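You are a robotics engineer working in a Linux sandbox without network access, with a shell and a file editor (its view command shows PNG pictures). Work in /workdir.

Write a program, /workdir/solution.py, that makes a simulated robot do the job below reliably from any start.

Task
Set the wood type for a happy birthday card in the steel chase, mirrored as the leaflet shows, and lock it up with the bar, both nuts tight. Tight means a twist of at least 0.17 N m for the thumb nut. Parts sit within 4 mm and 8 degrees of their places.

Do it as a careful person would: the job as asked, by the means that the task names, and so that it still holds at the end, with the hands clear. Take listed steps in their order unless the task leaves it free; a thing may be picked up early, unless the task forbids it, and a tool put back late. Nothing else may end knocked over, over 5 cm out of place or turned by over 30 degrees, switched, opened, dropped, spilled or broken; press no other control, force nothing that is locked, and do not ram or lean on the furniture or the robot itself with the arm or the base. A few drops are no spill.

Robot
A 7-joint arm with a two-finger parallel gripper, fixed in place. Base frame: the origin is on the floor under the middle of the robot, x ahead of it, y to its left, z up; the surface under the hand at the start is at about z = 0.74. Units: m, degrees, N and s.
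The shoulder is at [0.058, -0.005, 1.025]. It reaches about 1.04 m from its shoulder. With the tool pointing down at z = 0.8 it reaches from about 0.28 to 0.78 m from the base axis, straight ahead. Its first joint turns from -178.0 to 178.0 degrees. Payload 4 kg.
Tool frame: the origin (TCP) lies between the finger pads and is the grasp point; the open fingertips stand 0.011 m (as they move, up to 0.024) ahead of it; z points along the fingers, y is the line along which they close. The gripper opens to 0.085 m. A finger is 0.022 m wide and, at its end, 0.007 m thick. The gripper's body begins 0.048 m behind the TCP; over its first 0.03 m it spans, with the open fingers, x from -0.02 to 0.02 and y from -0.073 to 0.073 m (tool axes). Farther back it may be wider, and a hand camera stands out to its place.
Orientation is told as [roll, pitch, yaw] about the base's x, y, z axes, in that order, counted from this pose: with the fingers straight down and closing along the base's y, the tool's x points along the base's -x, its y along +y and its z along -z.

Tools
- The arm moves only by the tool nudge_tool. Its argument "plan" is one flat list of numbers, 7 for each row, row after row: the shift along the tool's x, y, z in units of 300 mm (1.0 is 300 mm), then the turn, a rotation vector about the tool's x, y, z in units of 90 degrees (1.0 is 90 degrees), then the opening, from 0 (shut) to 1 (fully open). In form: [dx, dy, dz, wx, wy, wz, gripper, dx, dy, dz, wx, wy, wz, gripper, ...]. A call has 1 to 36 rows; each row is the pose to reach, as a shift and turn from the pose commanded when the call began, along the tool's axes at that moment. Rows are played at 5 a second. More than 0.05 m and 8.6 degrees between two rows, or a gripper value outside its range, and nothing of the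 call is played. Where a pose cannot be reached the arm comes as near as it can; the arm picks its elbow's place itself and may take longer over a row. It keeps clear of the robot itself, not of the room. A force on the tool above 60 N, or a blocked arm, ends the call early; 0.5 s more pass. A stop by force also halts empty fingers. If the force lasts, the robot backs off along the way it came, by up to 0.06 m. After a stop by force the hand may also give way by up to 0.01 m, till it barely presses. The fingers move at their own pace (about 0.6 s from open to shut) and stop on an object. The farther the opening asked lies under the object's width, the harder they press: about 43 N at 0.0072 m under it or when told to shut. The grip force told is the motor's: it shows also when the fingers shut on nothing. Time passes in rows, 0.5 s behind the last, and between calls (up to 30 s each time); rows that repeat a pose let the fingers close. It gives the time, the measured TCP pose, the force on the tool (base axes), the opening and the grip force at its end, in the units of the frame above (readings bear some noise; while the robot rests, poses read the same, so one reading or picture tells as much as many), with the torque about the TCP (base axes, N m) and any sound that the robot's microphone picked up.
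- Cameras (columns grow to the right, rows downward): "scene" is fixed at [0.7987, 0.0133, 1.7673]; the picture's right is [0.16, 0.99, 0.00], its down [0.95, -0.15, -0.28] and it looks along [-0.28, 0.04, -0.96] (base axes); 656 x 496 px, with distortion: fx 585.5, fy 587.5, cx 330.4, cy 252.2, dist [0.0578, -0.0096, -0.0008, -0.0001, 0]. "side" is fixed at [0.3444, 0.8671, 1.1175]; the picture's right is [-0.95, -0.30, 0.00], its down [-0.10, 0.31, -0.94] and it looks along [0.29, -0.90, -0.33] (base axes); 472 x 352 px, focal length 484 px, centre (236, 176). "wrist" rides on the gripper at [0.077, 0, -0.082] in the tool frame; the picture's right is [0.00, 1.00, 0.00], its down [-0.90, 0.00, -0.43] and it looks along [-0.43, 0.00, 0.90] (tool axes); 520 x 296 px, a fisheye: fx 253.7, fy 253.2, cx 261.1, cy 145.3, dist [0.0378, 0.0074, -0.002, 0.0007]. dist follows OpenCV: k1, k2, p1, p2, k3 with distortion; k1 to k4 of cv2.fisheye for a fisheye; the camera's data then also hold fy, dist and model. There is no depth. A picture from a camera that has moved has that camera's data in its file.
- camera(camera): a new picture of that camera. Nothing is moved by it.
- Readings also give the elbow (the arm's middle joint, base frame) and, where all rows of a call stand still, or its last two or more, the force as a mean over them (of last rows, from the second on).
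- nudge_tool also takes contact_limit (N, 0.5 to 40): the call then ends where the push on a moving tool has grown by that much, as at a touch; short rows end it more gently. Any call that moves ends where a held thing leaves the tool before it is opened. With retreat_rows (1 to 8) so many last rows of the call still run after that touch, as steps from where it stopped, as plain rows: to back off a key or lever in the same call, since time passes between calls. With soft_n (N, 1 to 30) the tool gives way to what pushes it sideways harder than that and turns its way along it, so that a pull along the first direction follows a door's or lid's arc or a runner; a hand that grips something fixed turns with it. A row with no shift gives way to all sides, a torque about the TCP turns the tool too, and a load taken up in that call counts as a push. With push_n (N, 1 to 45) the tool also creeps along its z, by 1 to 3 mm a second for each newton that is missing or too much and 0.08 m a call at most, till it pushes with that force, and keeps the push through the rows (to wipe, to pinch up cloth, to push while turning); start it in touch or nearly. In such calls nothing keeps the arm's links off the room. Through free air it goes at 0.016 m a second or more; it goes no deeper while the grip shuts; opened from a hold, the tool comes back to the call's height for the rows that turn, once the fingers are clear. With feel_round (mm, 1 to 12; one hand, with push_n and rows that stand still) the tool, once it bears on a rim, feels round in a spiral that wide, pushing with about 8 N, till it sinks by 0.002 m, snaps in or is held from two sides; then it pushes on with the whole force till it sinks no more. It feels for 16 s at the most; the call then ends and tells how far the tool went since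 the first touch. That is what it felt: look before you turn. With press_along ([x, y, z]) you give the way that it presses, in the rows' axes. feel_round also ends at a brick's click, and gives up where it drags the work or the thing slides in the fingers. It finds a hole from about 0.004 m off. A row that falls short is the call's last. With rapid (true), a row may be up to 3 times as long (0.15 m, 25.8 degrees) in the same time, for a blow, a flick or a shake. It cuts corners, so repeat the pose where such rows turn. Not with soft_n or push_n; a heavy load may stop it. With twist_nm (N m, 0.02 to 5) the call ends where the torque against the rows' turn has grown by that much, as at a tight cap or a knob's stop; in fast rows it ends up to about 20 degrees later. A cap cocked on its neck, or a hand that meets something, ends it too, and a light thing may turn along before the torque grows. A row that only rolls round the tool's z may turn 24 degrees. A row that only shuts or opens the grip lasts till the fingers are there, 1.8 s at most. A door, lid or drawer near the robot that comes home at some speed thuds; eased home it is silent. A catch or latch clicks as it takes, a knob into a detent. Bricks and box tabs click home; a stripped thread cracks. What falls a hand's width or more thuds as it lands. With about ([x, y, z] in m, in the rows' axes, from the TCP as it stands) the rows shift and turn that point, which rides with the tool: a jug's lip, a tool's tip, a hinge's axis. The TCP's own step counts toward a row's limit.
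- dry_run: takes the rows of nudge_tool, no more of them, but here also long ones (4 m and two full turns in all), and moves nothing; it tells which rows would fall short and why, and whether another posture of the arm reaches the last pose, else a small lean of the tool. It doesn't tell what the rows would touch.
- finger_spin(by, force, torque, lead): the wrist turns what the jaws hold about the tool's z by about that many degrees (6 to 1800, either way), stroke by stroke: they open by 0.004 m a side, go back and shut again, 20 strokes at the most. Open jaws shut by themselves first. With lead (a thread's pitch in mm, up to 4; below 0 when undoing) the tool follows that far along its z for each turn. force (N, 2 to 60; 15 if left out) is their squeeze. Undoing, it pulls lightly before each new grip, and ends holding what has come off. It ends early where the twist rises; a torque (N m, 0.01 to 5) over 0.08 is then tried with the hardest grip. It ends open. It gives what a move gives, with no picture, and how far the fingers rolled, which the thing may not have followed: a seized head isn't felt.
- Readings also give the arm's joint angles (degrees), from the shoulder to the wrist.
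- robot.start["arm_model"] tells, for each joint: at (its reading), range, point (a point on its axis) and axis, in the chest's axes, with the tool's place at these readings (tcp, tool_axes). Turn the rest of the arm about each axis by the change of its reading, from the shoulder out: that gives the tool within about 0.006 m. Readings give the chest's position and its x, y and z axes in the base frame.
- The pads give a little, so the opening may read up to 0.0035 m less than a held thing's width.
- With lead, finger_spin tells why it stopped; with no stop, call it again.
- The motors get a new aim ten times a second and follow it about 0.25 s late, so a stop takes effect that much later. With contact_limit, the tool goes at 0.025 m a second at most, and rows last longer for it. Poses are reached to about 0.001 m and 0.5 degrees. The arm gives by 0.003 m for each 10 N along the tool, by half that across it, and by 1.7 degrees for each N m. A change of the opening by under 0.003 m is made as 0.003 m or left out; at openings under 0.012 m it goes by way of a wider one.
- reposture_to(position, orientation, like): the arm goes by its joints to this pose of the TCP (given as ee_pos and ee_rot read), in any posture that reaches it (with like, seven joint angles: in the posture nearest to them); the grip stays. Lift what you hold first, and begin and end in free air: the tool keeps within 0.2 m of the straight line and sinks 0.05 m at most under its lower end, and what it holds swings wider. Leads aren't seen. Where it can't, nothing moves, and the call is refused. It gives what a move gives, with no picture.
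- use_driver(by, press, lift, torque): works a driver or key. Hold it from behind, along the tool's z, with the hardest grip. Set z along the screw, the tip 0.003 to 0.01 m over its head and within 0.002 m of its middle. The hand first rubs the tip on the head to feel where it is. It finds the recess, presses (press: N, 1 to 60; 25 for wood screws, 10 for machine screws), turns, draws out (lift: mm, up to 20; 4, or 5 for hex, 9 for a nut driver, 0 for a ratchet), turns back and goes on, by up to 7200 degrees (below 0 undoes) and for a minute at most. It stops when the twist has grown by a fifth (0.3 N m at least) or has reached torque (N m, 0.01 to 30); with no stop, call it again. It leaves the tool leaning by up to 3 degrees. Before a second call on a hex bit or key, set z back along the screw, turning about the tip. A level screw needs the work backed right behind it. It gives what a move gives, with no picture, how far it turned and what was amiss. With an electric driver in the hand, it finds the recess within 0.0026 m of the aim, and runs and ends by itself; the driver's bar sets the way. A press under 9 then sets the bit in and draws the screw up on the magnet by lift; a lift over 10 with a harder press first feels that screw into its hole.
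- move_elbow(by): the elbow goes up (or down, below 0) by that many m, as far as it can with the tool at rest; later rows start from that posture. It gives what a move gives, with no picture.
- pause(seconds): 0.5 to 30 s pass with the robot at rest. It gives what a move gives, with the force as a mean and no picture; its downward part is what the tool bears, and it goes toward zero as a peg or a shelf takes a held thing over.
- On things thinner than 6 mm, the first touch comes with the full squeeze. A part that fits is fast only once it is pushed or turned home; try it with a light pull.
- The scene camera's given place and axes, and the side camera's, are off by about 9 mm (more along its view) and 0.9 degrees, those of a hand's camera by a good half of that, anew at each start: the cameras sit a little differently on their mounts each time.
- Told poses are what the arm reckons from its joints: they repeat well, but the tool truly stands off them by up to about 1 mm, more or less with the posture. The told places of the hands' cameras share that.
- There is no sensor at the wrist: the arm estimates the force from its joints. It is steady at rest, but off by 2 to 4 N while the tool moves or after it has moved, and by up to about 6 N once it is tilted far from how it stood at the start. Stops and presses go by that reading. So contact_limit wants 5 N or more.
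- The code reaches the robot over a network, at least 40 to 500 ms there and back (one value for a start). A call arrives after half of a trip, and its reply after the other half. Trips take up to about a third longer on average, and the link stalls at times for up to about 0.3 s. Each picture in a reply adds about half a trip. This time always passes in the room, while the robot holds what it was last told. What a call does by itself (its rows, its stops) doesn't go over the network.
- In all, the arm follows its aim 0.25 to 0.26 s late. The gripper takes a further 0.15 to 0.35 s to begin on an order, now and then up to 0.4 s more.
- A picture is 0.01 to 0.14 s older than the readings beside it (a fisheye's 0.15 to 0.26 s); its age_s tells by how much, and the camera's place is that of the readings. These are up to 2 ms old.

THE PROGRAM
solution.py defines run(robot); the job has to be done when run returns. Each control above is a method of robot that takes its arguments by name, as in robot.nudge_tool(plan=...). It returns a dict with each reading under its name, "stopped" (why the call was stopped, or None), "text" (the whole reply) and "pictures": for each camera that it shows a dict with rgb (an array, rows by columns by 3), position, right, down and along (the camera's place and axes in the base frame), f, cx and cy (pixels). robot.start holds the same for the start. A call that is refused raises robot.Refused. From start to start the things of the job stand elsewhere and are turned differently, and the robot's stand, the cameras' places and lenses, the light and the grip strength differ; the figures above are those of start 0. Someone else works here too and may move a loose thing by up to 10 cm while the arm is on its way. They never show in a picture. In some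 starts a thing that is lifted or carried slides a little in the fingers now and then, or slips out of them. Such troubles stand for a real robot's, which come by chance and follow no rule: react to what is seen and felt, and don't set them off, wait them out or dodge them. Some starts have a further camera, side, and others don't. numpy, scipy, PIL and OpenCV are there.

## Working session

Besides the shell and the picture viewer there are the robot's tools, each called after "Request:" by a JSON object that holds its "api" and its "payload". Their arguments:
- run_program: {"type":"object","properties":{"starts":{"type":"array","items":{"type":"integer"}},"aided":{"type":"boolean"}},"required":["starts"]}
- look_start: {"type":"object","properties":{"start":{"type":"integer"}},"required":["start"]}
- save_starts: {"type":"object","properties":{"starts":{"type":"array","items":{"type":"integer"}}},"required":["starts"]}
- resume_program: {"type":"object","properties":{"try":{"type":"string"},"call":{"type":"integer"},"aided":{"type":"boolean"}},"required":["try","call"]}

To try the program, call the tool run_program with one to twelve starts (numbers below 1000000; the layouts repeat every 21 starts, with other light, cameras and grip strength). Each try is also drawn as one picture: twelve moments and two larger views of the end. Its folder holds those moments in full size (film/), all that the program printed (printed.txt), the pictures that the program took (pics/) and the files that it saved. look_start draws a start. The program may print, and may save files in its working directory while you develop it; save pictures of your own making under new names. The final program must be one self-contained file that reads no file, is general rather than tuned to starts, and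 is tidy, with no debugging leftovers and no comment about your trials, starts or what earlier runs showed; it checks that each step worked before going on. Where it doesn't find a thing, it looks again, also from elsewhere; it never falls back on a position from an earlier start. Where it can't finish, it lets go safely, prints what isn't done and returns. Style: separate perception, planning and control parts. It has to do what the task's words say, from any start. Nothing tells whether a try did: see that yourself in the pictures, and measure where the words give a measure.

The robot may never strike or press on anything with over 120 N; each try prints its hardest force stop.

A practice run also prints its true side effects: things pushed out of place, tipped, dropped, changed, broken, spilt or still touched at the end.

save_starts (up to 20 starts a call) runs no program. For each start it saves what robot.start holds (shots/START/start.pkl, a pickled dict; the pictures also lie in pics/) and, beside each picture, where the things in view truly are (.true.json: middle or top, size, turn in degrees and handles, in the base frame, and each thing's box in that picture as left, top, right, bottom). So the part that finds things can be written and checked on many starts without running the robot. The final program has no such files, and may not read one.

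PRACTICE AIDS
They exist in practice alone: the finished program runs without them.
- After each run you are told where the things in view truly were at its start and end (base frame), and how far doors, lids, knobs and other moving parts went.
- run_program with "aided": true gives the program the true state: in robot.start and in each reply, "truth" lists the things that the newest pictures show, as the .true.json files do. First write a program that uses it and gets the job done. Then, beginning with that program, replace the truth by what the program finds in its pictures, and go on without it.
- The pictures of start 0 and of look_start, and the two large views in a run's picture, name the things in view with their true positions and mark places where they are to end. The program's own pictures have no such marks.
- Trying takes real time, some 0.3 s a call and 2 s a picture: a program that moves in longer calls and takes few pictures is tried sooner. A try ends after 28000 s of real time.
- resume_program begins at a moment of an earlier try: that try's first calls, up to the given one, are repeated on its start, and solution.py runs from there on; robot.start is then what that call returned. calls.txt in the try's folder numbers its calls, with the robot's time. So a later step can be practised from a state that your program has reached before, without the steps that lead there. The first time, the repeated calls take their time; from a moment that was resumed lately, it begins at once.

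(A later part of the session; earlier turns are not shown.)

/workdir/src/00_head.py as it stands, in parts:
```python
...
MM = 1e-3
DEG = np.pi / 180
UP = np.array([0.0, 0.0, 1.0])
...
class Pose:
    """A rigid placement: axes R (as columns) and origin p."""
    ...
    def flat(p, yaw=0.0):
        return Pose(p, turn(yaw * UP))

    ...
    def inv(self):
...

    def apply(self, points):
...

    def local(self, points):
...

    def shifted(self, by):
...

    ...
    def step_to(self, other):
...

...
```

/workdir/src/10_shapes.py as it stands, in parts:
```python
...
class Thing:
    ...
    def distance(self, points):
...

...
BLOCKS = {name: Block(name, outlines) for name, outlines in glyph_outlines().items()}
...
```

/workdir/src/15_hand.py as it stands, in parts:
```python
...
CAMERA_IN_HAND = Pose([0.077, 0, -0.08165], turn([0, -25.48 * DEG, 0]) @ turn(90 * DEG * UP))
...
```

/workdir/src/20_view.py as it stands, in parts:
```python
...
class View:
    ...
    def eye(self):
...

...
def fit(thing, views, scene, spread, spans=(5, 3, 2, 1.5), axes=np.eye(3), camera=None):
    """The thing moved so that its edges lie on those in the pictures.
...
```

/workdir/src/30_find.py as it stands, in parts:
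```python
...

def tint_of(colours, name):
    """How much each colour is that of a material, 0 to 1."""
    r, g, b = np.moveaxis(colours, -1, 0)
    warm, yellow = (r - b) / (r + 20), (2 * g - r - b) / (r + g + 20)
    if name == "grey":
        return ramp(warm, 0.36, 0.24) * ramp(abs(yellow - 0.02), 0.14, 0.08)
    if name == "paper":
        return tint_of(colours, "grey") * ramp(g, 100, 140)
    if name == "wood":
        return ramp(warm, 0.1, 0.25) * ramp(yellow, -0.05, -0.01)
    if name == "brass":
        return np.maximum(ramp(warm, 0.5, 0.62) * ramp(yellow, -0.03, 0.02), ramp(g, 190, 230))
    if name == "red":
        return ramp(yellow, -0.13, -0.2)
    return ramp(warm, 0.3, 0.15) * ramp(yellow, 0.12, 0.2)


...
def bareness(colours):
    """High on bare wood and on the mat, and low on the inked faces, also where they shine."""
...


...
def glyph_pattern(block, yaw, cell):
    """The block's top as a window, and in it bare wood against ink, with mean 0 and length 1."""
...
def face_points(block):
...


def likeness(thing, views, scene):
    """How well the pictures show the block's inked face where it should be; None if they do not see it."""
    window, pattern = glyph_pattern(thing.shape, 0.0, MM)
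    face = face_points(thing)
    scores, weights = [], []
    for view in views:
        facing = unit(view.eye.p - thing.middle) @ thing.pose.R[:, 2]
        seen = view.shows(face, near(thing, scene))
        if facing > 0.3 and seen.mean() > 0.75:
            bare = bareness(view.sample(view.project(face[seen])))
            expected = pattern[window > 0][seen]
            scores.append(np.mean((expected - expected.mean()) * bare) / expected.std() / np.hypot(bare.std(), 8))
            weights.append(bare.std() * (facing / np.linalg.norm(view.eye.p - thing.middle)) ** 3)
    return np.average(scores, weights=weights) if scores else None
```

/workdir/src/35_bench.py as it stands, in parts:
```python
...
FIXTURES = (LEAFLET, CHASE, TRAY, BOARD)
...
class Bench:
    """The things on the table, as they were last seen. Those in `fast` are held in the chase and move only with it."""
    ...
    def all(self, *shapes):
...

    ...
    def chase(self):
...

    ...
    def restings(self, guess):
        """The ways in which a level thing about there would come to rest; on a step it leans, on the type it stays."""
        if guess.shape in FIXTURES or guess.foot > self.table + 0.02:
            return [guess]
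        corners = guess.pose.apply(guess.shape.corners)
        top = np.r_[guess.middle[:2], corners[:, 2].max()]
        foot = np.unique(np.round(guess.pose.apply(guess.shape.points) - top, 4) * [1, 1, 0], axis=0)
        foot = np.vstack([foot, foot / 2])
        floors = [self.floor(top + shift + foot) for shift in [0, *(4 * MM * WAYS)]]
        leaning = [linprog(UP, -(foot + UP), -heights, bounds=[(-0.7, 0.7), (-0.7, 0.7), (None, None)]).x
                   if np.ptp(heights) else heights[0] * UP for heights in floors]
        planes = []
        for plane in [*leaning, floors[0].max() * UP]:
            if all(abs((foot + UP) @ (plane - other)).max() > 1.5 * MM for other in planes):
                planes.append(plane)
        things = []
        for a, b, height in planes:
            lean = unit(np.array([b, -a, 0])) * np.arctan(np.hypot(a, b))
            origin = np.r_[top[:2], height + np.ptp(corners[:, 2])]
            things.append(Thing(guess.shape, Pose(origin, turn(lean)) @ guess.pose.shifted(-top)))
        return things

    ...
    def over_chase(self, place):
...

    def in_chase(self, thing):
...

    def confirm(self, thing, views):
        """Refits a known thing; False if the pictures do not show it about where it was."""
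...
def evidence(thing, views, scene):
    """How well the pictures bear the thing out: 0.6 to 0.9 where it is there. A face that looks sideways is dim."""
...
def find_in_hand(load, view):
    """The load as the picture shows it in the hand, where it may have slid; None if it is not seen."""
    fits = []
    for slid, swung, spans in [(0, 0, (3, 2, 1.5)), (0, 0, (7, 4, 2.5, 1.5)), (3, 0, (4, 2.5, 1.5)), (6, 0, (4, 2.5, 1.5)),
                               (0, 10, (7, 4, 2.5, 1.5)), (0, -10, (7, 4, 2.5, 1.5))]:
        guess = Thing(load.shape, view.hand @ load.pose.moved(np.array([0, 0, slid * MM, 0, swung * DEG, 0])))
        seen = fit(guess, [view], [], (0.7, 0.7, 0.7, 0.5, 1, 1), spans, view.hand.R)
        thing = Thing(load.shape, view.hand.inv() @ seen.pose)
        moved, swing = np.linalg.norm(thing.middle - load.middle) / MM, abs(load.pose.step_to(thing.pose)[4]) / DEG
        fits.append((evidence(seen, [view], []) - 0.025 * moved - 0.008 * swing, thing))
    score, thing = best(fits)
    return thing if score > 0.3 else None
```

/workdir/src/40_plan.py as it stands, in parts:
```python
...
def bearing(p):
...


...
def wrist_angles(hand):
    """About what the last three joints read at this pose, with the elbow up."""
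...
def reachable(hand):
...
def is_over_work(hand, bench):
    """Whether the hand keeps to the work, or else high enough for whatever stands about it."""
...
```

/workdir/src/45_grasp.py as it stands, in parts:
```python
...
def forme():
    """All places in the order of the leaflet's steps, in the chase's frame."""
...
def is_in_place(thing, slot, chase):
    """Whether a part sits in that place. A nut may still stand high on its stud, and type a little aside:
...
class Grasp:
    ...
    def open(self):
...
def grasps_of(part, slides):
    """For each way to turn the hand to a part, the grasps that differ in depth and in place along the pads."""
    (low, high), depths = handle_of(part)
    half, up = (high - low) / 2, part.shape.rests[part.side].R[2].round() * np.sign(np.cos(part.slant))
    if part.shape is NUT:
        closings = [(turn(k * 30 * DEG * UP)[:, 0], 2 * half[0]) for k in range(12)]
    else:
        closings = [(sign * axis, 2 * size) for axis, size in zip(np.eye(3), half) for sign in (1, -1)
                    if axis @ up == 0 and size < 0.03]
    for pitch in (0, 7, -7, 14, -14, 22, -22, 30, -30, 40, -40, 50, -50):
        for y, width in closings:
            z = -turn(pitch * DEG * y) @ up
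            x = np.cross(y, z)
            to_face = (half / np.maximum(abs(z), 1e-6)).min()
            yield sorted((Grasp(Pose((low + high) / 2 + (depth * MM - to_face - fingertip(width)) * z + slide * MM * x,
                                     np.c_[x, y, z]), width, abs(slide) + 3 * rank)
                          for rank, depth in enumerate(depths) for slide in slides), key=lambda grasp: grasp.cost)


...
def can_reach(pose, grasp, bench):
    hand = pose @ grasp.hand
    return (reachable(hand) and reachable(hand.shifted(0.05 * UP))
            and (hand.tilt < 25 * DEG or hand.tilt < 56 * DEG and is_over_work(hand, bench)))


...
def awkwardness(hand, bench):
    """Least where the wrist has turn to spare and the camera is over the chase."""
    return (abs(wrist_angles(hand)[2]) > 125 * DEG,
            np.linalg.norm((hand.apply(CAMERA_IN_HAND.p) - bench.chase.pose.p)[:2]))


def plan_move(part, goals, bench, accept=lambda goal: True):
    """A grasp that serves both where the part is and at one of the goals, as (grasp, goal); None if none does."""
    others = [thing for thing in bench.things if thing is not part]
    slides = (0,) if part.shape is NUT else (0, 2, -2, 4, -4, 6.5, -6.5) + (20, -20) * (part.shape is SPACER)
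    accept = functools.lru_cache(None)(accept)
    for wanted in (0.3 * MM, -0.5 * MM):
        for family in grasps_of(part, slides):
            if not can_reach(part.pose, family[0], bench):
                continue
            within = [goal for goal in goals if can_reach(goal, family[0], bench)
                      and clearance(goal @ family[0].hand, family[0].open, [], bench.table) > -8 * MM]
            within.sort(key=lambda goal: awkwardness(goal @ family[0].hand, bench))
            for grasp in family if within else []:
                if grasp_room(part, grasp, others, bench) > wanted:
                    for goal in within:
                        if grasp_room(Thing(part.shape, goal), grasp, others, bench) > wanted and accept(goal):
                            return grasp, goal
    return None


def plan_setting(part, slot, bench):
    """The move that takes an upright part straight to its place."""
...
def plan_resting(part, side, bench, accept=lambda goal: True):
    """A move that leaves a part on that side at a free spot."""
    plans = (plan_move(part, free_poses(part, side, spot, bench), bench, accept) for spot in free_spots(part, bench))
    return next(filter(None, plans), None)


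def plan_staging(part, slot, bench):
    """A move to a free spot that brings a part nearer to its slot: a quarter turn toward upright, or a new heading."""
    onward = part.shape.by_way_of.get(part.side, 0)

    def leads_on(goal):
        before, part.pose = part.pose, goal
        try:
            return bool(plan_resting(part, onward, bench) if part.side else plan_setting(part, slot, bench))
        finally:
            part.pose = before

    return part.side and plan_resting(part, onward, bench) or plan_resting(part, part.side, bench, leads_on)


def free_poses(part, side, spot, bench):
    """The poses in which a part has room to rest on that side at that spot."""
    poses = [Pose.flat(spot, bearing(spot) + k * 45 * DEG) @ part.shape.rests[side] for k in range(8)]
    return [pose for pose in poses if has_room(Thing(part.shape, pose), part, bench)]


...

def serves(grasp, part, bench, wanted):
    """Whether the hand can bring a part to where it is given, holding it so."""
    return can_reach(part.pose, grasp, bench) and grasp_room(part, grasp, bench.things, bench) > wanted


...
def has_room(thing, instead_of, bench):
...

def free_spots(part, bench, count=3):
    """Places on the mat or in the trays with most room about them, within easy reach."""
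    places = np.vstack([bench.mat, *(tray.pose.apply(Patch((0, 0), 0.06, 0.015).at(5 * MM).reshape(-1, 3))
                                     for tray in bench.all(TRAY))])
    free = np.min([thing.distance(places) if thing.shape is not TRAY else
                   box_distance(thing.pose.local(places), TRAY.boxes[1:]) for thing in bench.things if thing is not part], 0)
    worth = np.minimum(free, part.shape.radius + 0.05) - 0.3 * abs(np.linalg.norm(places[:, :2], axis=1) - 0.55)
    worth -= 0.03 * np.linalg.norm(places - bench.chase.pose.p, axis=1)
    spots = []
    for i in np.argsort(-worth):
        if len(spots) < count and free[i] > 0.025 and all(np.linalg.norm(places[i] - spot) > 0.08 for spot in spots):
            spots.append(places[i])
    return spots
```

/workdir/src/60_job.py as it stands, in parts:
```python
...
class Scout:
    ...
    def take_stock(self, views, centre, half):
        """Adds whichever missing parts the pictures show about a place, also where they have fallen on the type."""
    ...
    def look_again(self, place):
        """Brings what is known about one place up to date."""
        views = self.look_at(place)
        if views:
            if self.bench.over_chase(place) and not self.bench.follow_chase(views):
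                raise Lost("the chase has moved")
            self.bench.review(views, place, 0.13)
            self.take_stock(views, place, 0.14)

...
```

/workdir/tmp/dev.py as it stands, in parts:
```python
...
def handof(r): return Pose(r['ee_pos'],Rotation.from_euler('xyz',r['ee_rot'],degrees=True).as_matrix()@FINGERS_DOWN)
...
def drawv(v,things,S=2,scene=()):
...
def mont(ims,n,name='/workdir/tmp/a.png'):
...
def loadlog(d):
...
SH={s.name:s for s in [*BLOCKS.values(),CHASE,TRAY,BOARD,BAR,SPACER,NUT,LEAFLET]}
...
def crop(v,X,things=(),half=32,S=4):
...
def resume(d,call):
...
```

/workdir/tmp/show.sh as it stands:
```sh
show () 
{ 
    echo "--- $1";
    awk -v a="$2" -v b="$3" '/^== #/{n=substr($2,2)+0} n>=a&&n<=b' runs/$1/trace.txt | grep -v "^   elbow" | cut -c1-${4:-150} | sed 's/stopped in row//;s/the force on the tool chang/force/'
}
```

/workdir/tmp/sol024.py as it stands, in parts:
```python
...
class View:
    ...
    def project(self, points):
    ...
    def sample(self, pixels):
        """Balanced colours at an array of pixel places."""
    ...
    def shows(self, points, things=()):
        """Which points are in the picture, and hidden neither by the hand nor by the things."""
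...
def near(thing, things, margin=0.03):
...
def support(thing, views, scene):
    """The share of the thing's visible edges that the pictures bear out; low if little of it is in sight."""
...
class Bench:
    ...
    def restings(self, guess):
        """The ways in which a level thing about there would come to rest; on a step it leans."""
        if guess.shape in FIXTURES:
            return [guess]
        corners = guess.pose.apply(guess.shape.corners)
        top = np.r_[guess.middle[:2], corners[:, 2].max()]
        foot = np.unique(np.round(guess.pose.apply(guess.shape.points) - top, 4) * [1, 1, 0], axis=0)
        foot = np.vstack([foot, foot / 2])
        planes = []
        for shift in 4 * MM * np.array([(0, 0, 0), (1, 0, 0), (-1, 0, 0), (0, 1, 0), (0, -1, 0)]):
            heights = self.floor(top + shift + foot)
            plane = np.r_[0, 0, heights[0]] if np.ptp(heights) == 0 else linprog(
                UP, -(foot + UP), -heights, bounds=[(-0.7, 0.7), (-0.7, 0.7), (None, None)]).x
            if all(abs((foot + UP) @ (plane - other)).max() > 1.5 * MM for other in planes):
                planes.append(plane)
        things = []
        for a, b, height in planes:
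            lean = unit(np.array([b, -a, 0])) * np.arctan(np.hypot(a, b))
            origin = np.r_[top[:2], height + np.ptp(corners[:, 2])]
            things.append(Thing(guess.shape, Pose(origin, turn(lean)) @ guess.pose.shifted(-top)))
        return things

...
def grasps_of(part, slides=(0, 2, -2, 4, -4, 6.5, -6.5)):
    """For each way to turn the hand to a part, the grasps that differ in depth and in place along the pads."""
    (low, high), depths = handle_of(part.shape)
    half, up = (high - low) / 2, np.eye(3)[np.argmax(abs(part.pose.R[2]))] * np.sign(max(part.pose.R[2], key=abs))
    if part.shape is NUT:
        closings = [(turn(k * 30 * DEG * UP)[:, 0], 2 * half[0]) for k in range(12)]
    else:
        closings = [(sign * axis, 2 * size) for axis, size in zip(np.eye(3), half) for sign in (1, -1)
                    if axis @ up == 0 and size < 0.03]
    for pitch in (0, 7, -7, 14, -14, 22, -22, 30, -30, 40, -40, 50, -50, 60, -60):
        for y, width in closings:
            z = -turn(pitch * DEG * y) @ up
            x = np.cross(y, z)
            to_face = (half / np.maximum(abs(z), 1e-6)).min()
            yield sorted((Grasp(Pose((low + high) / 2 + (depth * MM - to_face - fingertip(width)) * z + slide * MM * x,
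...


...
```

```bash
cd /workdir && cat > tmp/t_v.py <<'E'
exec(open('/workdir/tmp/dev.py').read())
d='029_start46'
cam,b,V=resume(d,361)
print([(t.shape.name,(b.chase.pose.local(t.middle)*1e3).round()) for t in b.things if b.in_chase(t)])
vs=[v for v in V if 361<=v.call<=374]
print([v.call for v in vs])
mont([cv2.resize(drawv(v,[]),None,fx=.7,fy=.7) for v in vs[:4]],2)
E
python tmp/t_v.py; . tmp/show.sh; show 029_start46 280 362 170;  show 029_start46 440 460 170
```

```text
[('spacer', array([ 0.,  7., 13.])), ('*', array([-69.,  34.,  18.])), ('Y', array([-44.,  34.,  18.])), ('P', array([-22.,  34.,  18.])), ('P', array([-1., 33., 18.])), ('A', array([21., 34., 18.]))]
[361, 364, 369]
--- 029_start46
== #284 t575 H in the top row
   confirm H True 0.66 moved 0.2 -0.3 -0.0 0.0 -0.0 0.5 
   #290 picked at 540.4 123.1 756.6 side 0 slant 0 w 34.0 open 33.9 grasp -2.0 0.0 36.3 tilt 0 j 30.7 43.6 26.8 95.6 -25.2 47.0 -81.7
   DROP -50.9 48.3 42.4 0.1 0.0 -11.5
  !! TROUBLE #293 test drop
  recover #293 
   adopt [] ['0.57', '0.54', '0.52', '0.52', '0.49', '0.47'] doubt ['L']
   suspects H [(1, '647.0 -90.0 756.4'), (1, '646.0 -113.8 760.0'), (5, '548.0 -141.8 757.6')]
   examined H 647.0 -90.0 756.4 5 -> []
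   examined H 646.0 -113.8 760.0 5 -> []
   examined H 548.0 -141.8 757.6 5 -> []
   adopt [] ['0.55', '0.54', '0.52', '0.51', '0.50', '0.48'] doubt ['L']
   suspects H [(5, '536.2 -134.0 780.6'), (1, '632.6 -112.5 779.7'), (1, '521.3 75.4 779.7')]
   examined H 536.2 -134.0 780.6 5 -> []
   examined H 632.6 -112.5 779.7 5 -> []
   examined H 521.3 75.4 779.7 5 -> []
   missing ['H']
== #361 t754 H in the top row
   confirm H True 0.79 moved -0.0 -0.5 -0.0 0.0 -0.0 0.3 
   #367 picked at 590.6 -370.2 756.6 side 0 slant 0 w 34.0 open 33.9 grasp -2.0 0.0 36.3 tilt 0 j -27.2 59.2 19.6 57.0 -18.3 66.3 -123.9
   in hand: None
  !! TROUBLE #369 it is no longer held as it was
  recover #369 
   chase True 0.90 -0.1 0.2 0.1 0.0 0.0 0.1
   adopt [] ['0.57', '0.53', '0.52', '0.51', '0.51', '0.50'] doubt ['L']
   suspects H [(1, '593.4 -160.4 756.7'), (1, '646.2 -54.2 762.8'), (1, '646.3 -120.4 764.6')]
   examined H 593.4 -160.4 756.7 5 -> []
   examined H 646.2 -54.2 762.8 5 -> []
   examined H 646.3 -120.4 764.6 5 -> []
   adopt [] ['0.57', '0.55', '0.53', '0.52', '0.52', '0.51'] doubt ['L', 'L']
   suspects H [(5, '590.3 -159.2 780.6'), (1, '643.3 -121.0 779.7'), (1, '643.4 -10.0 773.1')]
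   examined H 590.3 -159.2 780.6 5 -> []
   examined H 643.3 -121.0 779.7 5 -> []
   examined H 643.4 -10.0 773.1 5 -> []
   missing ['H']
--- 029_start46
== #442 t952 H in the top row
   confirm H True 0.68 moved -0.0 0.2 -0.0 0.0 -0.0 -0.5 
   #449 picked at 420.0 -254.8 751.6 side 0 slant 0 w 34.0 open 33.9 grasp -2.0 0.0 36.3 tilt 0 j -21.9 38.1 20.3 107.3 -20.6 38.1 -115.9
   in hand: None
  !! TROUBLE #451 it is no longer held as it was
  recover #451 afresh
   #454 move STOP  18: the force on the tool chan at 32.3 -169.4 -3.6 -0.4 0.0 59.0 F -0.2 -0.4 0.4
   adopt [('chase', 0, '0', '476.2 -110.2 751.0')] ['1.63', '0.78', '0.68', '0.64', '0.61'] doubt []
   adopt [('tray', 0, '0', '600.9 -374.5 745.6'), ('tray', 0, '0', '600.4 175.8 745.6')] ['1.95', '1.82', '0.68', '0.65'] doubt []
   adopt [('board', 0, '0', '689.7 -95.8 747.0')] ['1.50'] doubt []
   confirm tray True 0.88 moved -0.3 -0.1 -0.1 -0.0 0.0 -0.0 
   confirm board True 0.61 moved 0.2 -0.0 -0.1 0.0 -0.0 0.0 
   confirm tray True 0.88 moved -0.0 -0.2 -0.1 -0.1 -0.0 0.1 
   adopt [('bar', 0, '0', '720.4 -95.5 764.2')] ['1.88', '0.88', '0.71', '0.68', '0.59'] doubt []
   adopt [('nut', 0, '0', '666.6 -211.6 751.0'), ('nut', 0, '0', '662.1 18.4 751.0')] ['1.67', '1.66'] doubt []
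   adopt [('T', 0, '0', '660.3 175.7 756.6'), ('E', 0, '0', '660.3 227.7 756.6'), ('I', 0, '0', '685.4 107.8 756.5')] ['0.90', '0.89', '0.88', '0.87', '0.87', '0.82'] dou
   suspects * [(5, '420.2 -345.5 751.7'), (1, '534.6 -37.0 746.4')]
   adopt [('*', 5, '0', '420.2 -345.8 751.6')] ['0.82'] doubt []
   examined * 420.2 -345.5 751.7 5 -> [('*', 5)]
   adopt [('A', 0, '0', '535.3 -38.1 751.7')] ['0.74'] doubt []
   examined * 534.6 -37.0 746.4 5 -> [('A', 0)]
   suspects A [(1, '688.6 -381.2 752.8'), (1, '688.8 170.0 756.5'), (1, '688.5 -444.8 753.3')]
known chase leaflet spacer * Y P P A tray tray board bar nut nut T E I D Y L B R H H * A | missing [] table 740.1
   missing []
```

View /workdir/tmp/a.png

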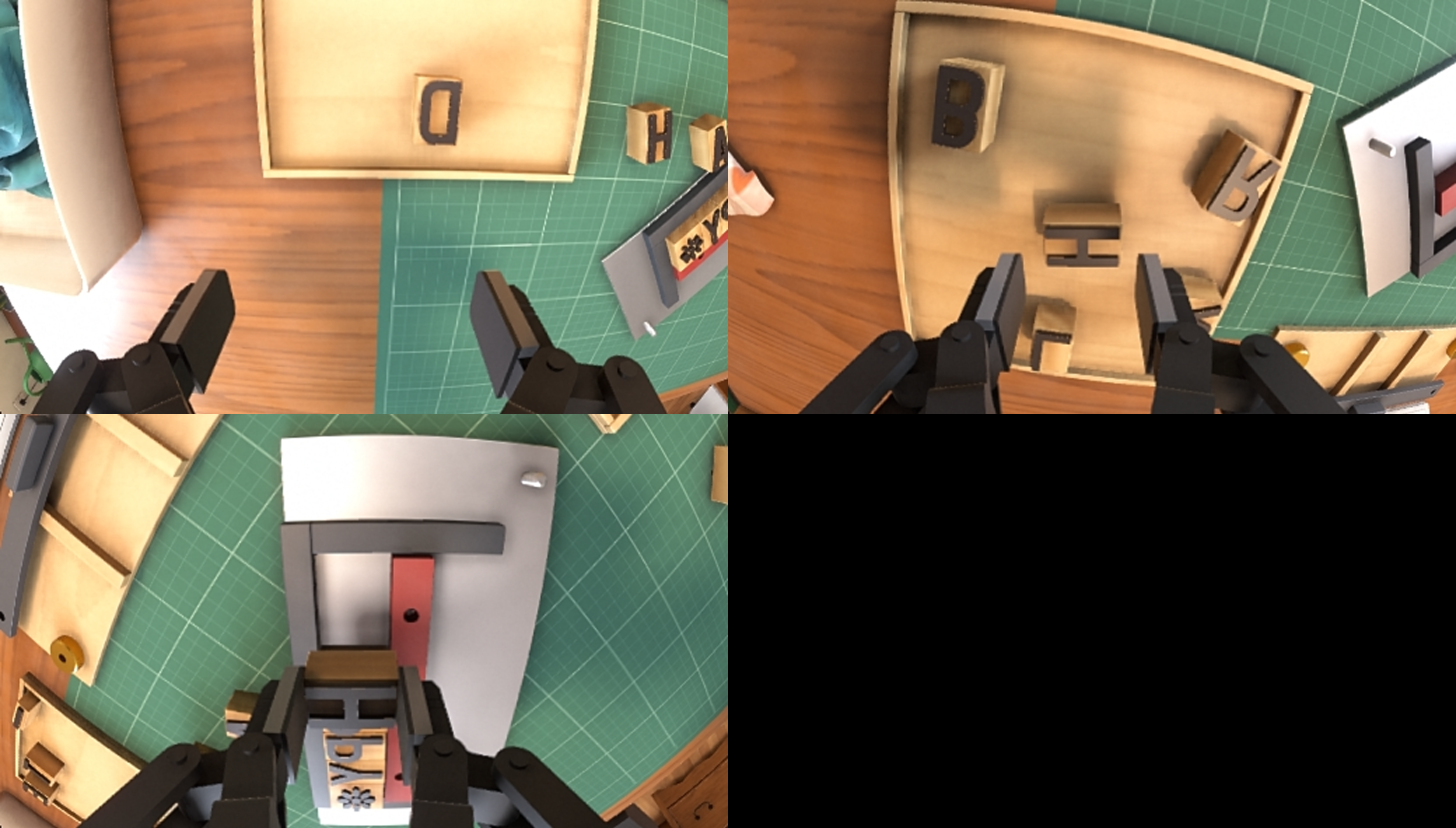

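```bash
cd /workdir && cat > tmp/t_v.py <<'E'
exec(open('/workdir/tmp/dev.py').read())
d='029_start46'
cam,b,V=resume(d,361); log=loadlog(d)
v=[v for v in V if v.call==369][0]
H=[t for t in b.all(BLOCKS['H'])][0]
b.confirm(H,[[v for v in V if v.call==364][0]])
h=handof(log[366][2]); held=h.inv()@H.pose; load=Thing(H.shape,held.shifted([0,-held.apply(H.shape.middle)[1],0]))
t=Thing(H.shape,v.hand@load.pose)
print(support(t,[v],[]),likeness(t,[v],[]))
s=fit(t,[v],[],(0.7,0.7,0.7,0.5,1,1),(3,2,1.5),v.hand.R)
print(support(s,[v],[]),likeness(s,[v],[]),t.pose.step_to(s.pose)*1e3)
window,pattern=glyph_pattern(s.shape,0.,MM); face=face_points(s); col=v.sample(v.project(face)); seen=v.shows(face); ink=pattern[window>0]<0.7*pattern.min()
print(seen.mean(),col[ink&seen].mean(0),col[(pattern[window>0]>0)&seen].mean(0),cam.gain)
mont([crop(v,s.middle,x,50,5) for x in ([],[s])],2)
E
python tmp/t_v.py
```

```text
0.6821551485514173 -0.2093682885169983
0.7131047035237488 -0.19592684507369995 [-0.08  0.23 -0.1   5.39  6.28  2.38]
0.9130434782608695 [91.4  85.14 81.14] [45.02 35.41 28.42] [1.01 0.96 0.89]
```

View /workdir/tmp/a.png

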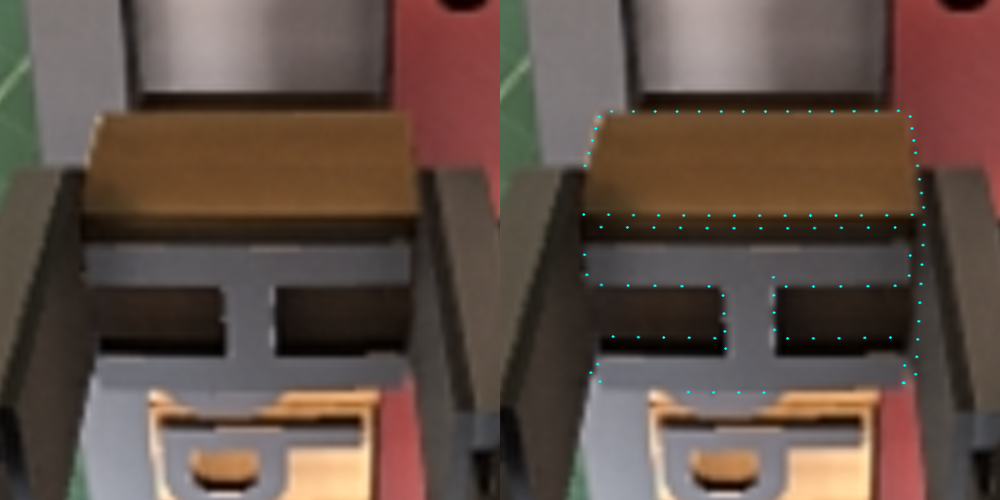

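```bash
cd /workdir && cat tmp/mk_inhand.py tmp/t_inhand.py; grep -h "in hand" runs/02[4-9]*/trace.txt | awk -F"'" '{print $4}' | sort -n | awk '{a[NR]=$1} END{print NR, a[1],a[2],a[5],a[10],a[20],a[50],a[int(NR/2)]}'; grep -c "in hand: None" runs/02[4-9]*/trace.txt | grep -v ":0"
```

```text
exec(open('/workdir/tmp/dev.py').read())
import os
D=[]
def tpose(t):
    sh=SH[truthname(t)]; return Thing(sh,Pose.flat(np.array(t['centre'])-[0,0,0.01165],t['yaw']*DEG))
for d in sorted(os.listdir('runs')):
    if not d.startswith(('021','024')): continue
    S=pickle.load(open(f'runs/{d}/states.pkl','rb')); log=loadlog(d); keys=sorted(S)
    for c0,c1 in zip(keys,keys[1:]):
        cams=[i for i in range(c0+1,min(c1+1,len(log))) if log[i][0]=='camera']
        if len(cams)<2 or cams[1]-cams[0]!=5 or log[cams[1]-1][2].get('opening',0)<0.012: continue
        s=S[c0]; cam=Camera(); cam.mount=Pose(*s['mount']); cam.gain=s['gain']
        v0,v1=[mkview(unpack(log[i][2]),log[i-1][2],cam) for i in cams[:2]]
        hand=handof(log[cams[0]+2][2])
        b=Bench(); b.table=s['table']; b.things=[Thing(SH[n],Pose(p,R)) for n,p,R in s['things']]
        part=min([t for t in b.things if t.shape not in FIXTURES],key=lambda t:np.linalg.norm(t.middle-hand.apply([0,0,0.025])))
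        if not b.confirm(part,[v0]): continue
        held=hand.inv()@part.pose; load=Thing(part.shape,held.shifted([0,-held.apply(part.shape.middle)[1],0]))
        tr=None
        if isinstance(part.shape,Block):
            T=[t for t in log[cams[1]][2].get('truth',[]) if 'block' in t['name'] and np.linalg.norm(np.array(t['centre'])-v1.hand.apply(load.middle))<0.02]
            T0=[t for t in log[cams[0]][2].get('truth',[]) if 'block' in t['name'] and np.linalg.norm(np.array(t['centre'])-part.middle)<0.008]
            if T and T0: tr=(v1.hand.local(T[0]['centre'])-hand.local(T0[0]['centre']),T[0]['tilt'],T0[0]['tilt'])
        D.append(dict(d=d,call=cams[1],shape=part.shape.name,load=(load.pose.p,load.pose.R),pic=log[cams[1]][2],m=log[cams[1]-1][2],mount=s['mount'],gain=s['gain'],tr=tr))
pickle.dump(D,open('tmp/inhand.pkl','wb')); print(len(D))
exec(open('/workdir/tmp/dev.py').read())
D=pickle.load(open('tmp/inhand.pkl','rb')); E=[];sup=[]
for x in D:
    cam=Camera(); cam.mount=Pose(*x['mount']); cam.gain=x['gain']; v=mkview(unpack(x['pic']),x['m'],cam); load=Thing(SH[x['shape']],Pose(*x['load']))
    t=find_in_hand(load,v)
    if t is None: print(x['d'],x['call'],x['shape'],'NONE',x['tr']); continue
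    dm=(t.middle-load.middle)/MM; pitch=load.pose.step_to(t.pose)[4]/DEG; su=support(Thing(t.shape,v.hand@t.pose),[v],[]); sup.append(su)
    tr=x['tr']; e=dm-tr[0]/MM if tr else np.zeros(3); E.append(e)
    if abs(e).max()>1.7 or abs(pitch)>5 or (tr and abs(tr[0]).max()>2*MM) or abs(dm).max()>2: print(x['d'],x['call'],x['shape'],'fit',dm.round(1),'%.0f'%pitch,'%.2f'%su,'true',(tr[0]/MM).round(1) if tr else None,tr and tr[1:])
print(np.std(E,0),np.percentile(sup,[0,5,25,50]))
457    0.46 0.52 0.59 0.72
runs/029_start46/trace.txt:7
```

```bash
cd /workdir && (timeout 280 python tmp/t_inhand.py > tmp/o1.txt 2>&1 &) ; sleep 3; python - <<'E'
p='src/30_find.py'; s=open(p).read()
old=s[s.index("            bare = bareness(view.sample(view.project(face[seen])))"):s.index("    return np.average(scores")]
new='''            colours, expected = view.sample(view.project(face[seen])), pattern[window > 0][seen]
            expected = (expected - expected.mean()) / expected.std()
            bare = bareness(colours), 100 * warmth(colours)  # the second holds where shining ink is in shadow
            scores.append(max(np.mean(expected * shade) / np.hypot(shade.std(), floor) for shade, floor in zip(bare, (8, 4))))
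            weights.append(bare[0].std() * (facing / np.linalg.norm(view.eye.p - thing.middle)) ** 3)
'''
s=s.replace(old,new)
s=s.replace('''def tint_of(colours, name):''','''def warmth(colours):
    return (colours[..., 0] - colours[..., 2]) / (colours[..., 0] + 20)


def tint_of(colours, name):''')
s=s.replace("warm, yellow = (r - b) / (r + 20), (2","warm, yellow = warmth(colours), (2")
open(p,'w').write(s)
E
python tmp/t_v.py; timeout 280 python tmp/t_inhand.py > tmp/o2.txt 2>&1; sleep 5; cat tmp/o1.txt; echo; cat tmp/o2.txt
```

```text
0.6821551485514173 0.7429929971694946
0.7131047035237488 0.7365833520889282 [-0.08  0.23 -0.1   5.39  6.28  2.38]
0.9130434782608695 [91.4  85.14 81.14] [45.02 35.41 28.42] [1.01 0.96 0.89]
021_start11 98 Y fit [-0.4 -0.   0.1] 1 0.84 true [-0.2  1.9  0.1] (1, 0)
021_start11 112 P fit [-0.3 -0.1  0.2] 1 0.61 true [-0.3  2.2  1. ] (1, 0)
021_start11 154 H fit [ 0.  -0.3  0.1] -0 0.77 true [0.3 1.8 0.6] (0, 0)
021_start9 290 I fit [-0.8 -0.1  0.2] 0 0.73 true [ 0.4 -2.1 -0.3] (1, 0)
024_start21 146 H fit [0.6 0.7 0.9] 1 0.51 true [-0.8 -0.5  2.4] (1, 0)
024_start21 461 nut fit [-0.3 -0.1 -0.2] 9 0.76 true None None
024_start23 460 nut fit [-0.4  0.3  0.2] 10 0.75 true None None
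024_start26 61 spacer fit [ 0.5 -0.   2.4] 1 0.81 true None None
024_start54 89 Y fit [-0.2  0.2  0.3] 1 0.70 true [ 0.5 -2.1 -0.3] (1, 0)
024_start71 89 Y fit [ 0.4 -0.2  1.3] -0 0.63 true [ 0.1 -1.   2.9] (0, 0)
024_start71 174 Y fit [ 0.6 -0.1  1.3] -1 0.57 true [-0.1 -1.8  3.2] (0, 0)
024_start71 231 T fit [-0.4  0.1  0.4] 1 0.68 true [ 1.6 -0.2  0.6] (0, 0)
024_start71 263 H fit [ 0.7 -0.2  1.5] 10 0.68 true [-0.6  0.3 -0.1] (10, 0)
024_start71 277 * fit [-0.6 -0.   0.5] 0 0.56 true [ 0.2 -1.8 -0.2] (1, 0)
024_start72 127 P fit [-0.4  0.2  3.6] -1 0.63 true [-0.2  0.6  3.2] (1, 0)
024_start72 175 A fit [0.7 0.3 1.2] -1 0.61 true [-0.2  0.1  2.3] (0, 0)
024_start81 115 P fit [-0.2  0.   3.3] -0 0.80 true [0.7 0.9 3.5] (0, 0)
[0.56 0.7  0.44] [0.43 0.53 0.65 0.72]

021_start11 98 Y fit [-0.4 -0.   0.1] 1 0.84 true [-0.2  1.9  0.1] (1, 0)
021_start11 112 P fit [-0.3  0.   0.2] 1 0.64 true [-0.3  2.2  1. ] (1, 0)
021_start11 154 H fit [ 0.  -0.3  0.1] -0 0.77 true [0.3 1.8 0.6] (0, 0)
021_start9 290 I fit [-0.8 -0.1  0.2] 0 0.73 true [ 0.4 -2.1 -0.3] (1, 0)
024_start21 146 H fit [0.6 0.7 0.9] 1 0.51 true [-0.8 -0.5  2.4] (1, 0)
024_start21 175 Y fit [-1.  -0.   2.1] 1 0.43 true [ 0.2 -0.2  0.4] (1, 0)
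024_start21 461 nut fit [-0.3 -0.1 -0.2] 9 0.76 true None None
024_start23 460 nut fit [-0.4  0.3  0.2] 10 0.75 true None None
024_start26 61 spacer fit [ 0.5 -0.   2.4] 1 0.81 true None None
024_start54 89 Y fit [-0.2  0.2  0.3] 1 0.70 true [ 0.5 -2.1 -0.3] (1, 0)
024_start71 89 Y fit [ 0.4 -0.2  1.3] -0 0.63 true [ 0.1 -1.   2.9] (0, 0)
024_start71 174 Y fit [ 0.6 -0.1  1.3] -1 0.57 true [-0.1 -1.8  3.2] (0, 0)
024_start71 231 T fit [-0.4  0.1  0.4] 1 0.68 true [ 1.6 -0.2  0.6] (0, 0)
024_start71 263 H fit [ 0.7 -0.2  1.5] 10 0.68 true [-0.6  0.3 -0.1] (10, 0)
024_start71 277 * fit [-0.6 -0.   0.5] 0 0.56 true [ 0.2 -1.8 -0.2] (1, 0)
024_start72 127 P fit [-0.4  0.2  3.6] -1 0.63 true [-0.2  0.6  3.2] (1, 0)
024_start72 175 A fit [0.7 0.3 1.2] -1 0.61 true [-0.2  0.1  2.3] (0, 0)
024_start81 115 P fit [-0.2  0.   3.3] -0 0.80 true [0.7 0.9 3.5] (0, 0)
[0.57 0.7  0.47] [0.43 0.53 0.65 0.72]
```

```bash
cd /workdir && . tmp/show.sh; show 029_start48 130 620 150 | grep -v "move  at\|in hand\|chase True\|confirm .* True\|picked\|suspects\|-> \[\]" | head -70; show 029_start49 425 790 150 | grep -v "move  at\|in hand\|chase True\|confirm .* True\|picked\|gauge\|twist" | head -50
```

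```text
--- 029_start48
== #131 t269 Y in the top row
   DROP 0.2 -0.8 41.7 -0.2 -0.2 0.0
  !! TROUBLE #140 test drop
  recover #140 
   confirm * False 0.03 moved 0.0 0.0 0.0 0.0 0.0 0.0 
   review dropped ['*']
   adopt [] ['0.56', '0.50', '0.49', '0.47', '0.47', '0.46'] doubt ['I']
   adopt [('Y', 5, '0', '577.7 160.1 752.1')] ['0.72'] doubt []
   examined * 577.3 161.9 749.9 5 -> [('Y', 5)]
   missing ['*']
== #189 t423 Y in the top row
== #203 t460 P in the top row
== #217 t488 P in the top row
== #232 t519 A in the top row
== #246 t545 H in the top row
== #260 t574 * in the top row
   adopt [] ['0.59', '0.56', '0.54', '0.45', '0.45', '0.43'] doubt ['I', 'L']
   adopt [] ['0.56', '0.54', '0.50', '0.45', '0.44', '0.42'] doubt ['T']
   adopt [] ['0.59', '0.54', '0.46', '0.45', '0.42', '0.38'] doubt ['I']
   adopt [] ['0.59', '0.58', '0.56', '0.56', '0.55', '0.55'] doubt ['I', 'L', 'I', 'I']
   adopt [] ['0.63', '0.59', '0.58', '0.55', '0.54', '0.54'] doubt ['L', 'I', 'I', 'I']
   adopt [] ['0.57', '0.54', '0.54', '0.47', '0.46', '0.45'] doubt ['L']
   adopt [('*', 0, '13', '581.5 200.9 759.8')] ['0.78', '0.54', '0.53', '0.48', '0.40', '0.37'] doubt []
== #474 t1102 * in the top row
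   DROP -130.8 11.9 43.5 2.0 -6.1 -47.2
  !! TROUBLE #482 test drop
  recover #482 
   adopt [] ['0.70', '0.58', '0.53', '0.51', '0.43', '0.43'] doubt ['*', 'I']
   adopt [('*', 5, '18', '569.0 120.4 759.6')] ['0.72'] doubt []
   examined * 568.2 121.4 761.5 5 -> [('*', 5)]
   missing []
== #500 t1165 * in the top row
== #512 t1223 * in the top row
  !! TROUBLE #512 the hand has no room
  recover #512 
   missing []
== #519 t1262 * in the top row
  !! TROUBLE #519 the hand has no room
  recover #519 afresh
   adopt [('chase', 0, '0', '527.4 2.2 751.6')] ['1.80', '0.80', '0.76', '0.66', '0.56'] doubt []
   adopt [('tray', 0, '0', '599.6 -275.8 745.9'), ('tray', 0, '0', '599.0 275.2 745.9')] ['1.83', '1.70', '0.65'] doubt []
   adopt [('board', 0, '0', '671.7 -6.9 747.4')] ['1.32'] doubt []
   adopt [('bar', 0, '0', '702.3 -9.3 764.6')] ['1.85', '1.08', '0.87', '0.76', '0.66'] doubt ['bar']
   adopt [('nut', 0, '0', '654.8 109.2 751.4'), ('nut', 0, '0', '637.8 -119.7 751.3')] ['1.67', '1.60', '0.54', '0.46'] doubt []
   adopt [('E', 0, '0', '659.1 327.3 757.0'), ('T', 0, '0', '659.1 275.2 756.9'), ('D', 0, '0', '539.0 275.1 756.9')] ['0.88', '0.88', '0.87', '0.87',
   adopt [('Y', 5, '0', '577.5 160.0 752.0')] ['0.77'] doubt []
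   examined Y 577.3 160.0 752.0 5 -> [('Y', 5)]
known chase leaflet spacer * Y P P A H tray tray board bar nut nut E T D I A L R H B * Y | missing [] table 740.4
   missing []
== #586 t1438 * in the top row
== #600 t1466 Y in the bottom row
  !! TROUBLE #600 the hand has no room
  recover #600 
   missing []
== #607 t1505 Y in the bottom row
  !! TROUBLE #607 the hand has no room
  recover #607 
   adopt [] ['0.61', '0.56', '0.42', '0.42', '0.40', '0.36'] doubt ['I', 'T']
   missing []
== #614 t1544 Y in the bottom row
  !! TROUBLE #614 the hand has no room
  recover #614 afresh
   adopt [('chase', 0, '0', '527.4 1.9 751.5')] ['1.75', '0.80', '0.74', '0.67', '0.63'] doubt []
   adopt [('tray', 0, '0', '599.7 -275.8 745.9'), ('tray', 0, '0', '599.1 275.2 745.9')] ['1.85', '1.70', '0.79'] doubt []
   adopt [('board', 0, '0', '671.8 -6.9 747.4')] ['1.36'] doubt []
   adopt [('bar', 0, '0', '702.2 -9.3 764.5')] ['1.85', '1.09', '0.87', '0.80', '0.58'] doubt ['bar']
   adopt [('nut', 0, '0', '654.7 109.5 751.3'), ('nut', 0, '0', '637.7 -119.8 751.3')] ['1.68', '1.58'] doubt []
   adopt [('A', 0, '0', '539.5 -273.1 756.9'), ('T', 0, '0', '659.1 275.1 757.0'), ('E', 0, '0', '659.1 327.1 757.0')] ['0.87', '0.87', '0.87', '0.86'
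   adopt [('Y', 5, '0', '577.3 160.2 752.0')] ['0.80'] doubt []
--- 029_start49
== #446 t742 the left nut
   #455 move STOP  5: force at 0.1 -0.0 6.2 0.2 0.0 -60.2 F -0.2 -0.1 0.6
== #458 t765 the left nut
== #753 t1092 the right nut
   DROP -0.1 0.2 36.1 0.3 -0.2 59.8
  !! TROUBLE #763 test drop
  recover #763 
   adopt [('nut', 0, '0', '605.9 -16.9 750.9')] ['1.83', '0.44'] doubt []
   missing []
== #777 t1133 the right nut
   DROP -2.0 15.7 36.2 0.2 -0.1 67.0
  !! TROUBLE #785 test drop
  recover #785 
   adopt [('nut', 0, '0', '606.5 -16.6 750.9')] ['1.84'] doubt []
   missing []
```

```bash
cd /workdir && python - <<'E'
p='src/45_grasp.py'; s=open(p).read()
s=s.replace("40, -40, 50, -50):","40, -40, 50, -50, 60, -60):")
s=s.replace('''    return (reachable(hand) and reachable(hand.shifted(0.05 * UP))
            and (hand.tilt < 25 * DEG or hand.tilt < 56 * DEG and is_over_work(hand, bench)))''','''    return (-hand.R[2, 2] > np.cos(64 * DEG) and reachable(hand) and reachable(hand.shifted(0.05 * UP))
            and (hand.tilt < 25 * DEG or is_over_work(hand, bench)))''')
old=s[s.index('    """Least where the wrist has turn to spare'):s.index("def plan_move(")]
new='''    """Least where the wrist has turn to spare and, for a part that goes into the chase, the camera is over that."""
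    return (abs(wrist_angles(hand)[2]) > 125 * DEG,
            bench.over_chase(hand.p) * np.linalg.norm((hand.apply(CAMERA_IN_HAND.p) - bench.chase.pose.p)[:2]))


'''
s=s.replace(old,new)
old=s[s.index("    plans = (plan_move(part, free_poses"):s.index("def plan_staging(")]
new='''    return plan_move(part, free_poses(part, side, bench), bench, accept)


'''
s=s.replace(old,new)
old=s[s.index("def free_poses("):s.index("def serves(")]
new='''def free_poses(part, side, bench):
    """Poses in which a part has room to rest on that side at a free spot, the roomiest spot first."""
    poses = [Pose.flat(spot, bearing(spot) + k * 45 * DEG) @ part.shape.rests[side]
             for spot in free_spots(part, bench) for k in range(8)]
    return [pose for pose in poses if has_room(Thing(part.shape, pose), part, bench)]


def plan_parking(part, grasp, bench):
    """Where a part that is held can be put down: at a free spot, upright if it can be, or else where it came from."""
    goals = (pose for side in range(len(part.shape.rests)) for pose in free_poses(part, side, bench))
    return next((goal for goal in goals if serves(grasp, Thing(part.shape, goal), bench, 0)), part.pose)


'''
s=s.replace(old,new)
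s=s.replace("def free_spots(part, bench, count=3):","def free_spots(part, bench, count=10):")
open(p,'w').write(s)

p='src/35_bench.py'; s=open(p).read()
s=s.replace('''        if guess.shape in FIXTURES or guess.foot > self.table + 0.02:
            return [guess]
''','''        if guess.shape in FIXTURES:
            return [guess]
        if guess.foot > self.table + 0.02:
            points = guess.pose.apply(guess.shape.points)
            return [guess] * any(other.distance(points).min() < 5 * MM for other in near(guess, self.things))
''')
s=s.replace('''        fits.append((evidence(seen, [view], []) - 0.025 * moved - 0.008 * swing, thing))''','''        shown = max(evidence(seen, [view], []), support(seen, [view], []) - 0.2)
        fits.append((shown - 0.025 * moved - 0.008 * swing, thing))''')
open(p,'w').write(s)
p='src/60_job.py'; s=open(p).read()
s=s.replace("self.take_stock(views, place, 0.14)","self.take_stock(views, place, 0.2)")
open(p,'w').write(s)
E
cat > tmp/t_virt.py <<'E'
exec(open('/workdir/tmp/dev.py').read())
import os
def load(d,c=None):
    S=pickle.load(open(f'runs/{d}/states.pkl','rb')); s=S[c or min(S)]; b=Bench(); b.table=s['table']; b.mat=s['mat']
    b.things=[Thing(SH[n],Pose(p,R)) for n,p,R in s['things']]; return b
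def virt(b,part,slot):
    out=[];t0=time.time()
    for i in range(6):
        if plan_setting(part,slot,b): return 'ok %s %.0fs'%(out,time.time()-t0)
        r=plan_staging(part,slot,b)
        if not r: break
        h0,h1=part.pose@r[0].hand,r[1]@r[0].hand
        part.pose=r[1]; out.append('%.0f>%.0f s%d r%.2f'%(h0.tilt/DEG,h1.tilt/DEG,part.side,np.hypot(*r[1].p[:2])))
    return 'FAIL %s %.0fs'%(out,time.time()-t0)
if __name__=='__main__' and len(sys.argv)==1:
  for d,c in [('029_start43',260),('029_start43',272),('029_start45',227),('029_start48',500),('029_start48',600),('029_start44',82),('029_start44',178)]:
    b=load(d,c); slots=forme()
    S=[t for t in b.things if t.shape not in FIXTURES and t.side][0]
    slot=[s for s in slots if s.shape is S.shape and not any(is_in_place(t,s,b.chase) for t in b.things)][0]
    print(d,c,S.shape.name,S.side,len(free_spots(S,b)),virt(b,S,slot),flush=True)
E
timeout 570 python tmp/t_virt.py
```

```text
029_start43 260 A 5 10 ok ['18>50 s1 r0.60', '40>50 s0 r0.60'] 2s
029_start43 272 A 1 10 ok ['0>0 s1 r0.54', '40>50 s0 r0.60'] 2s
029_start45 227 P 1 10 FAIL [] 402s
```

```bash
cd /workdir && cat > tmp/t_v.py <<'E'
import sys; sys.argv.append('x')
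exec(open('/workdir/tmp/t_virt.py').read())
d,c='029_start45',227
b=load(d,c); S=[t for t in b.things if t.shape not in FIXTURES and t.side][0]
t0=time.time(); r=plan_resting(S,S.side,b); print(r and (r[0].width,r[0].hand.p,(S.pose@r[0].hand).tilt/DEG),time.time()-t0)
print(np.array(free_spots(S,b)))
for g in free_poses(S,S.side,b)[:16]:
    S.pose=g; t0=time.time(); r=plan_resting(S,0,b); print(g.p,round(S.heading/DEG),bool(r),'%.1f'%(time.time()-t0),flush=True)
E
timeout 300 python tmp/t_v.py
```

```text
(np.float64(0.034), array([-0.03,  0.  ,  0.01]), np.float64(11.049005523398353)) 0.11362385749816895
[[ 0.46 -0.29  0.74]
 [ 0.48  0.23  0.74]
 [ 0.45 -0.2   0.74]
 [ 0.46  0.14  0.74]
 [ 0.45 -0.1   0.74]
 [ 0.45 -0.01  0.74]
 [ 0.4   0.2   0.74]
 [ 0.38 -0.23  0.74]
 [ 0.42  0.06  0.74]
 [ 0.38 -0.14  0.74]]
[ 0.46 -0.28  0.75] -35 False 0.1
[ 0.45 -0.29  0.75] 10 False 0.1
[ 0.46 -0.29  0.75] 55 False 0.7
[ 0.47 -0.3   0.75] 100 False 0.2
[ 0.47 -0.29  0.75] 145 False 0.1
[ 0.48 -0.28  0.75] -170 False 0.1
[ 0.47 -0.28  0.75] -125 False 0.1
[ 0.46 -0.27  0.75] -80 False 0.1
[0.47 0.22 0.75] 28 False 0.1
[0.48 0.21 0.75] 73 False 0.1
[0.49 0.21 0.75] 118 False 0.1
[0.49 0.22 0.75] 163 False 0.1
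[0.49 0.23 0.75] -152 False 0.1
[0.48 0.24 0.75] -107 False 0.2
[0.47 0.24 0.75] -62 False 0.5
[0.47 0.23 0.75] -17 False 0.2
```

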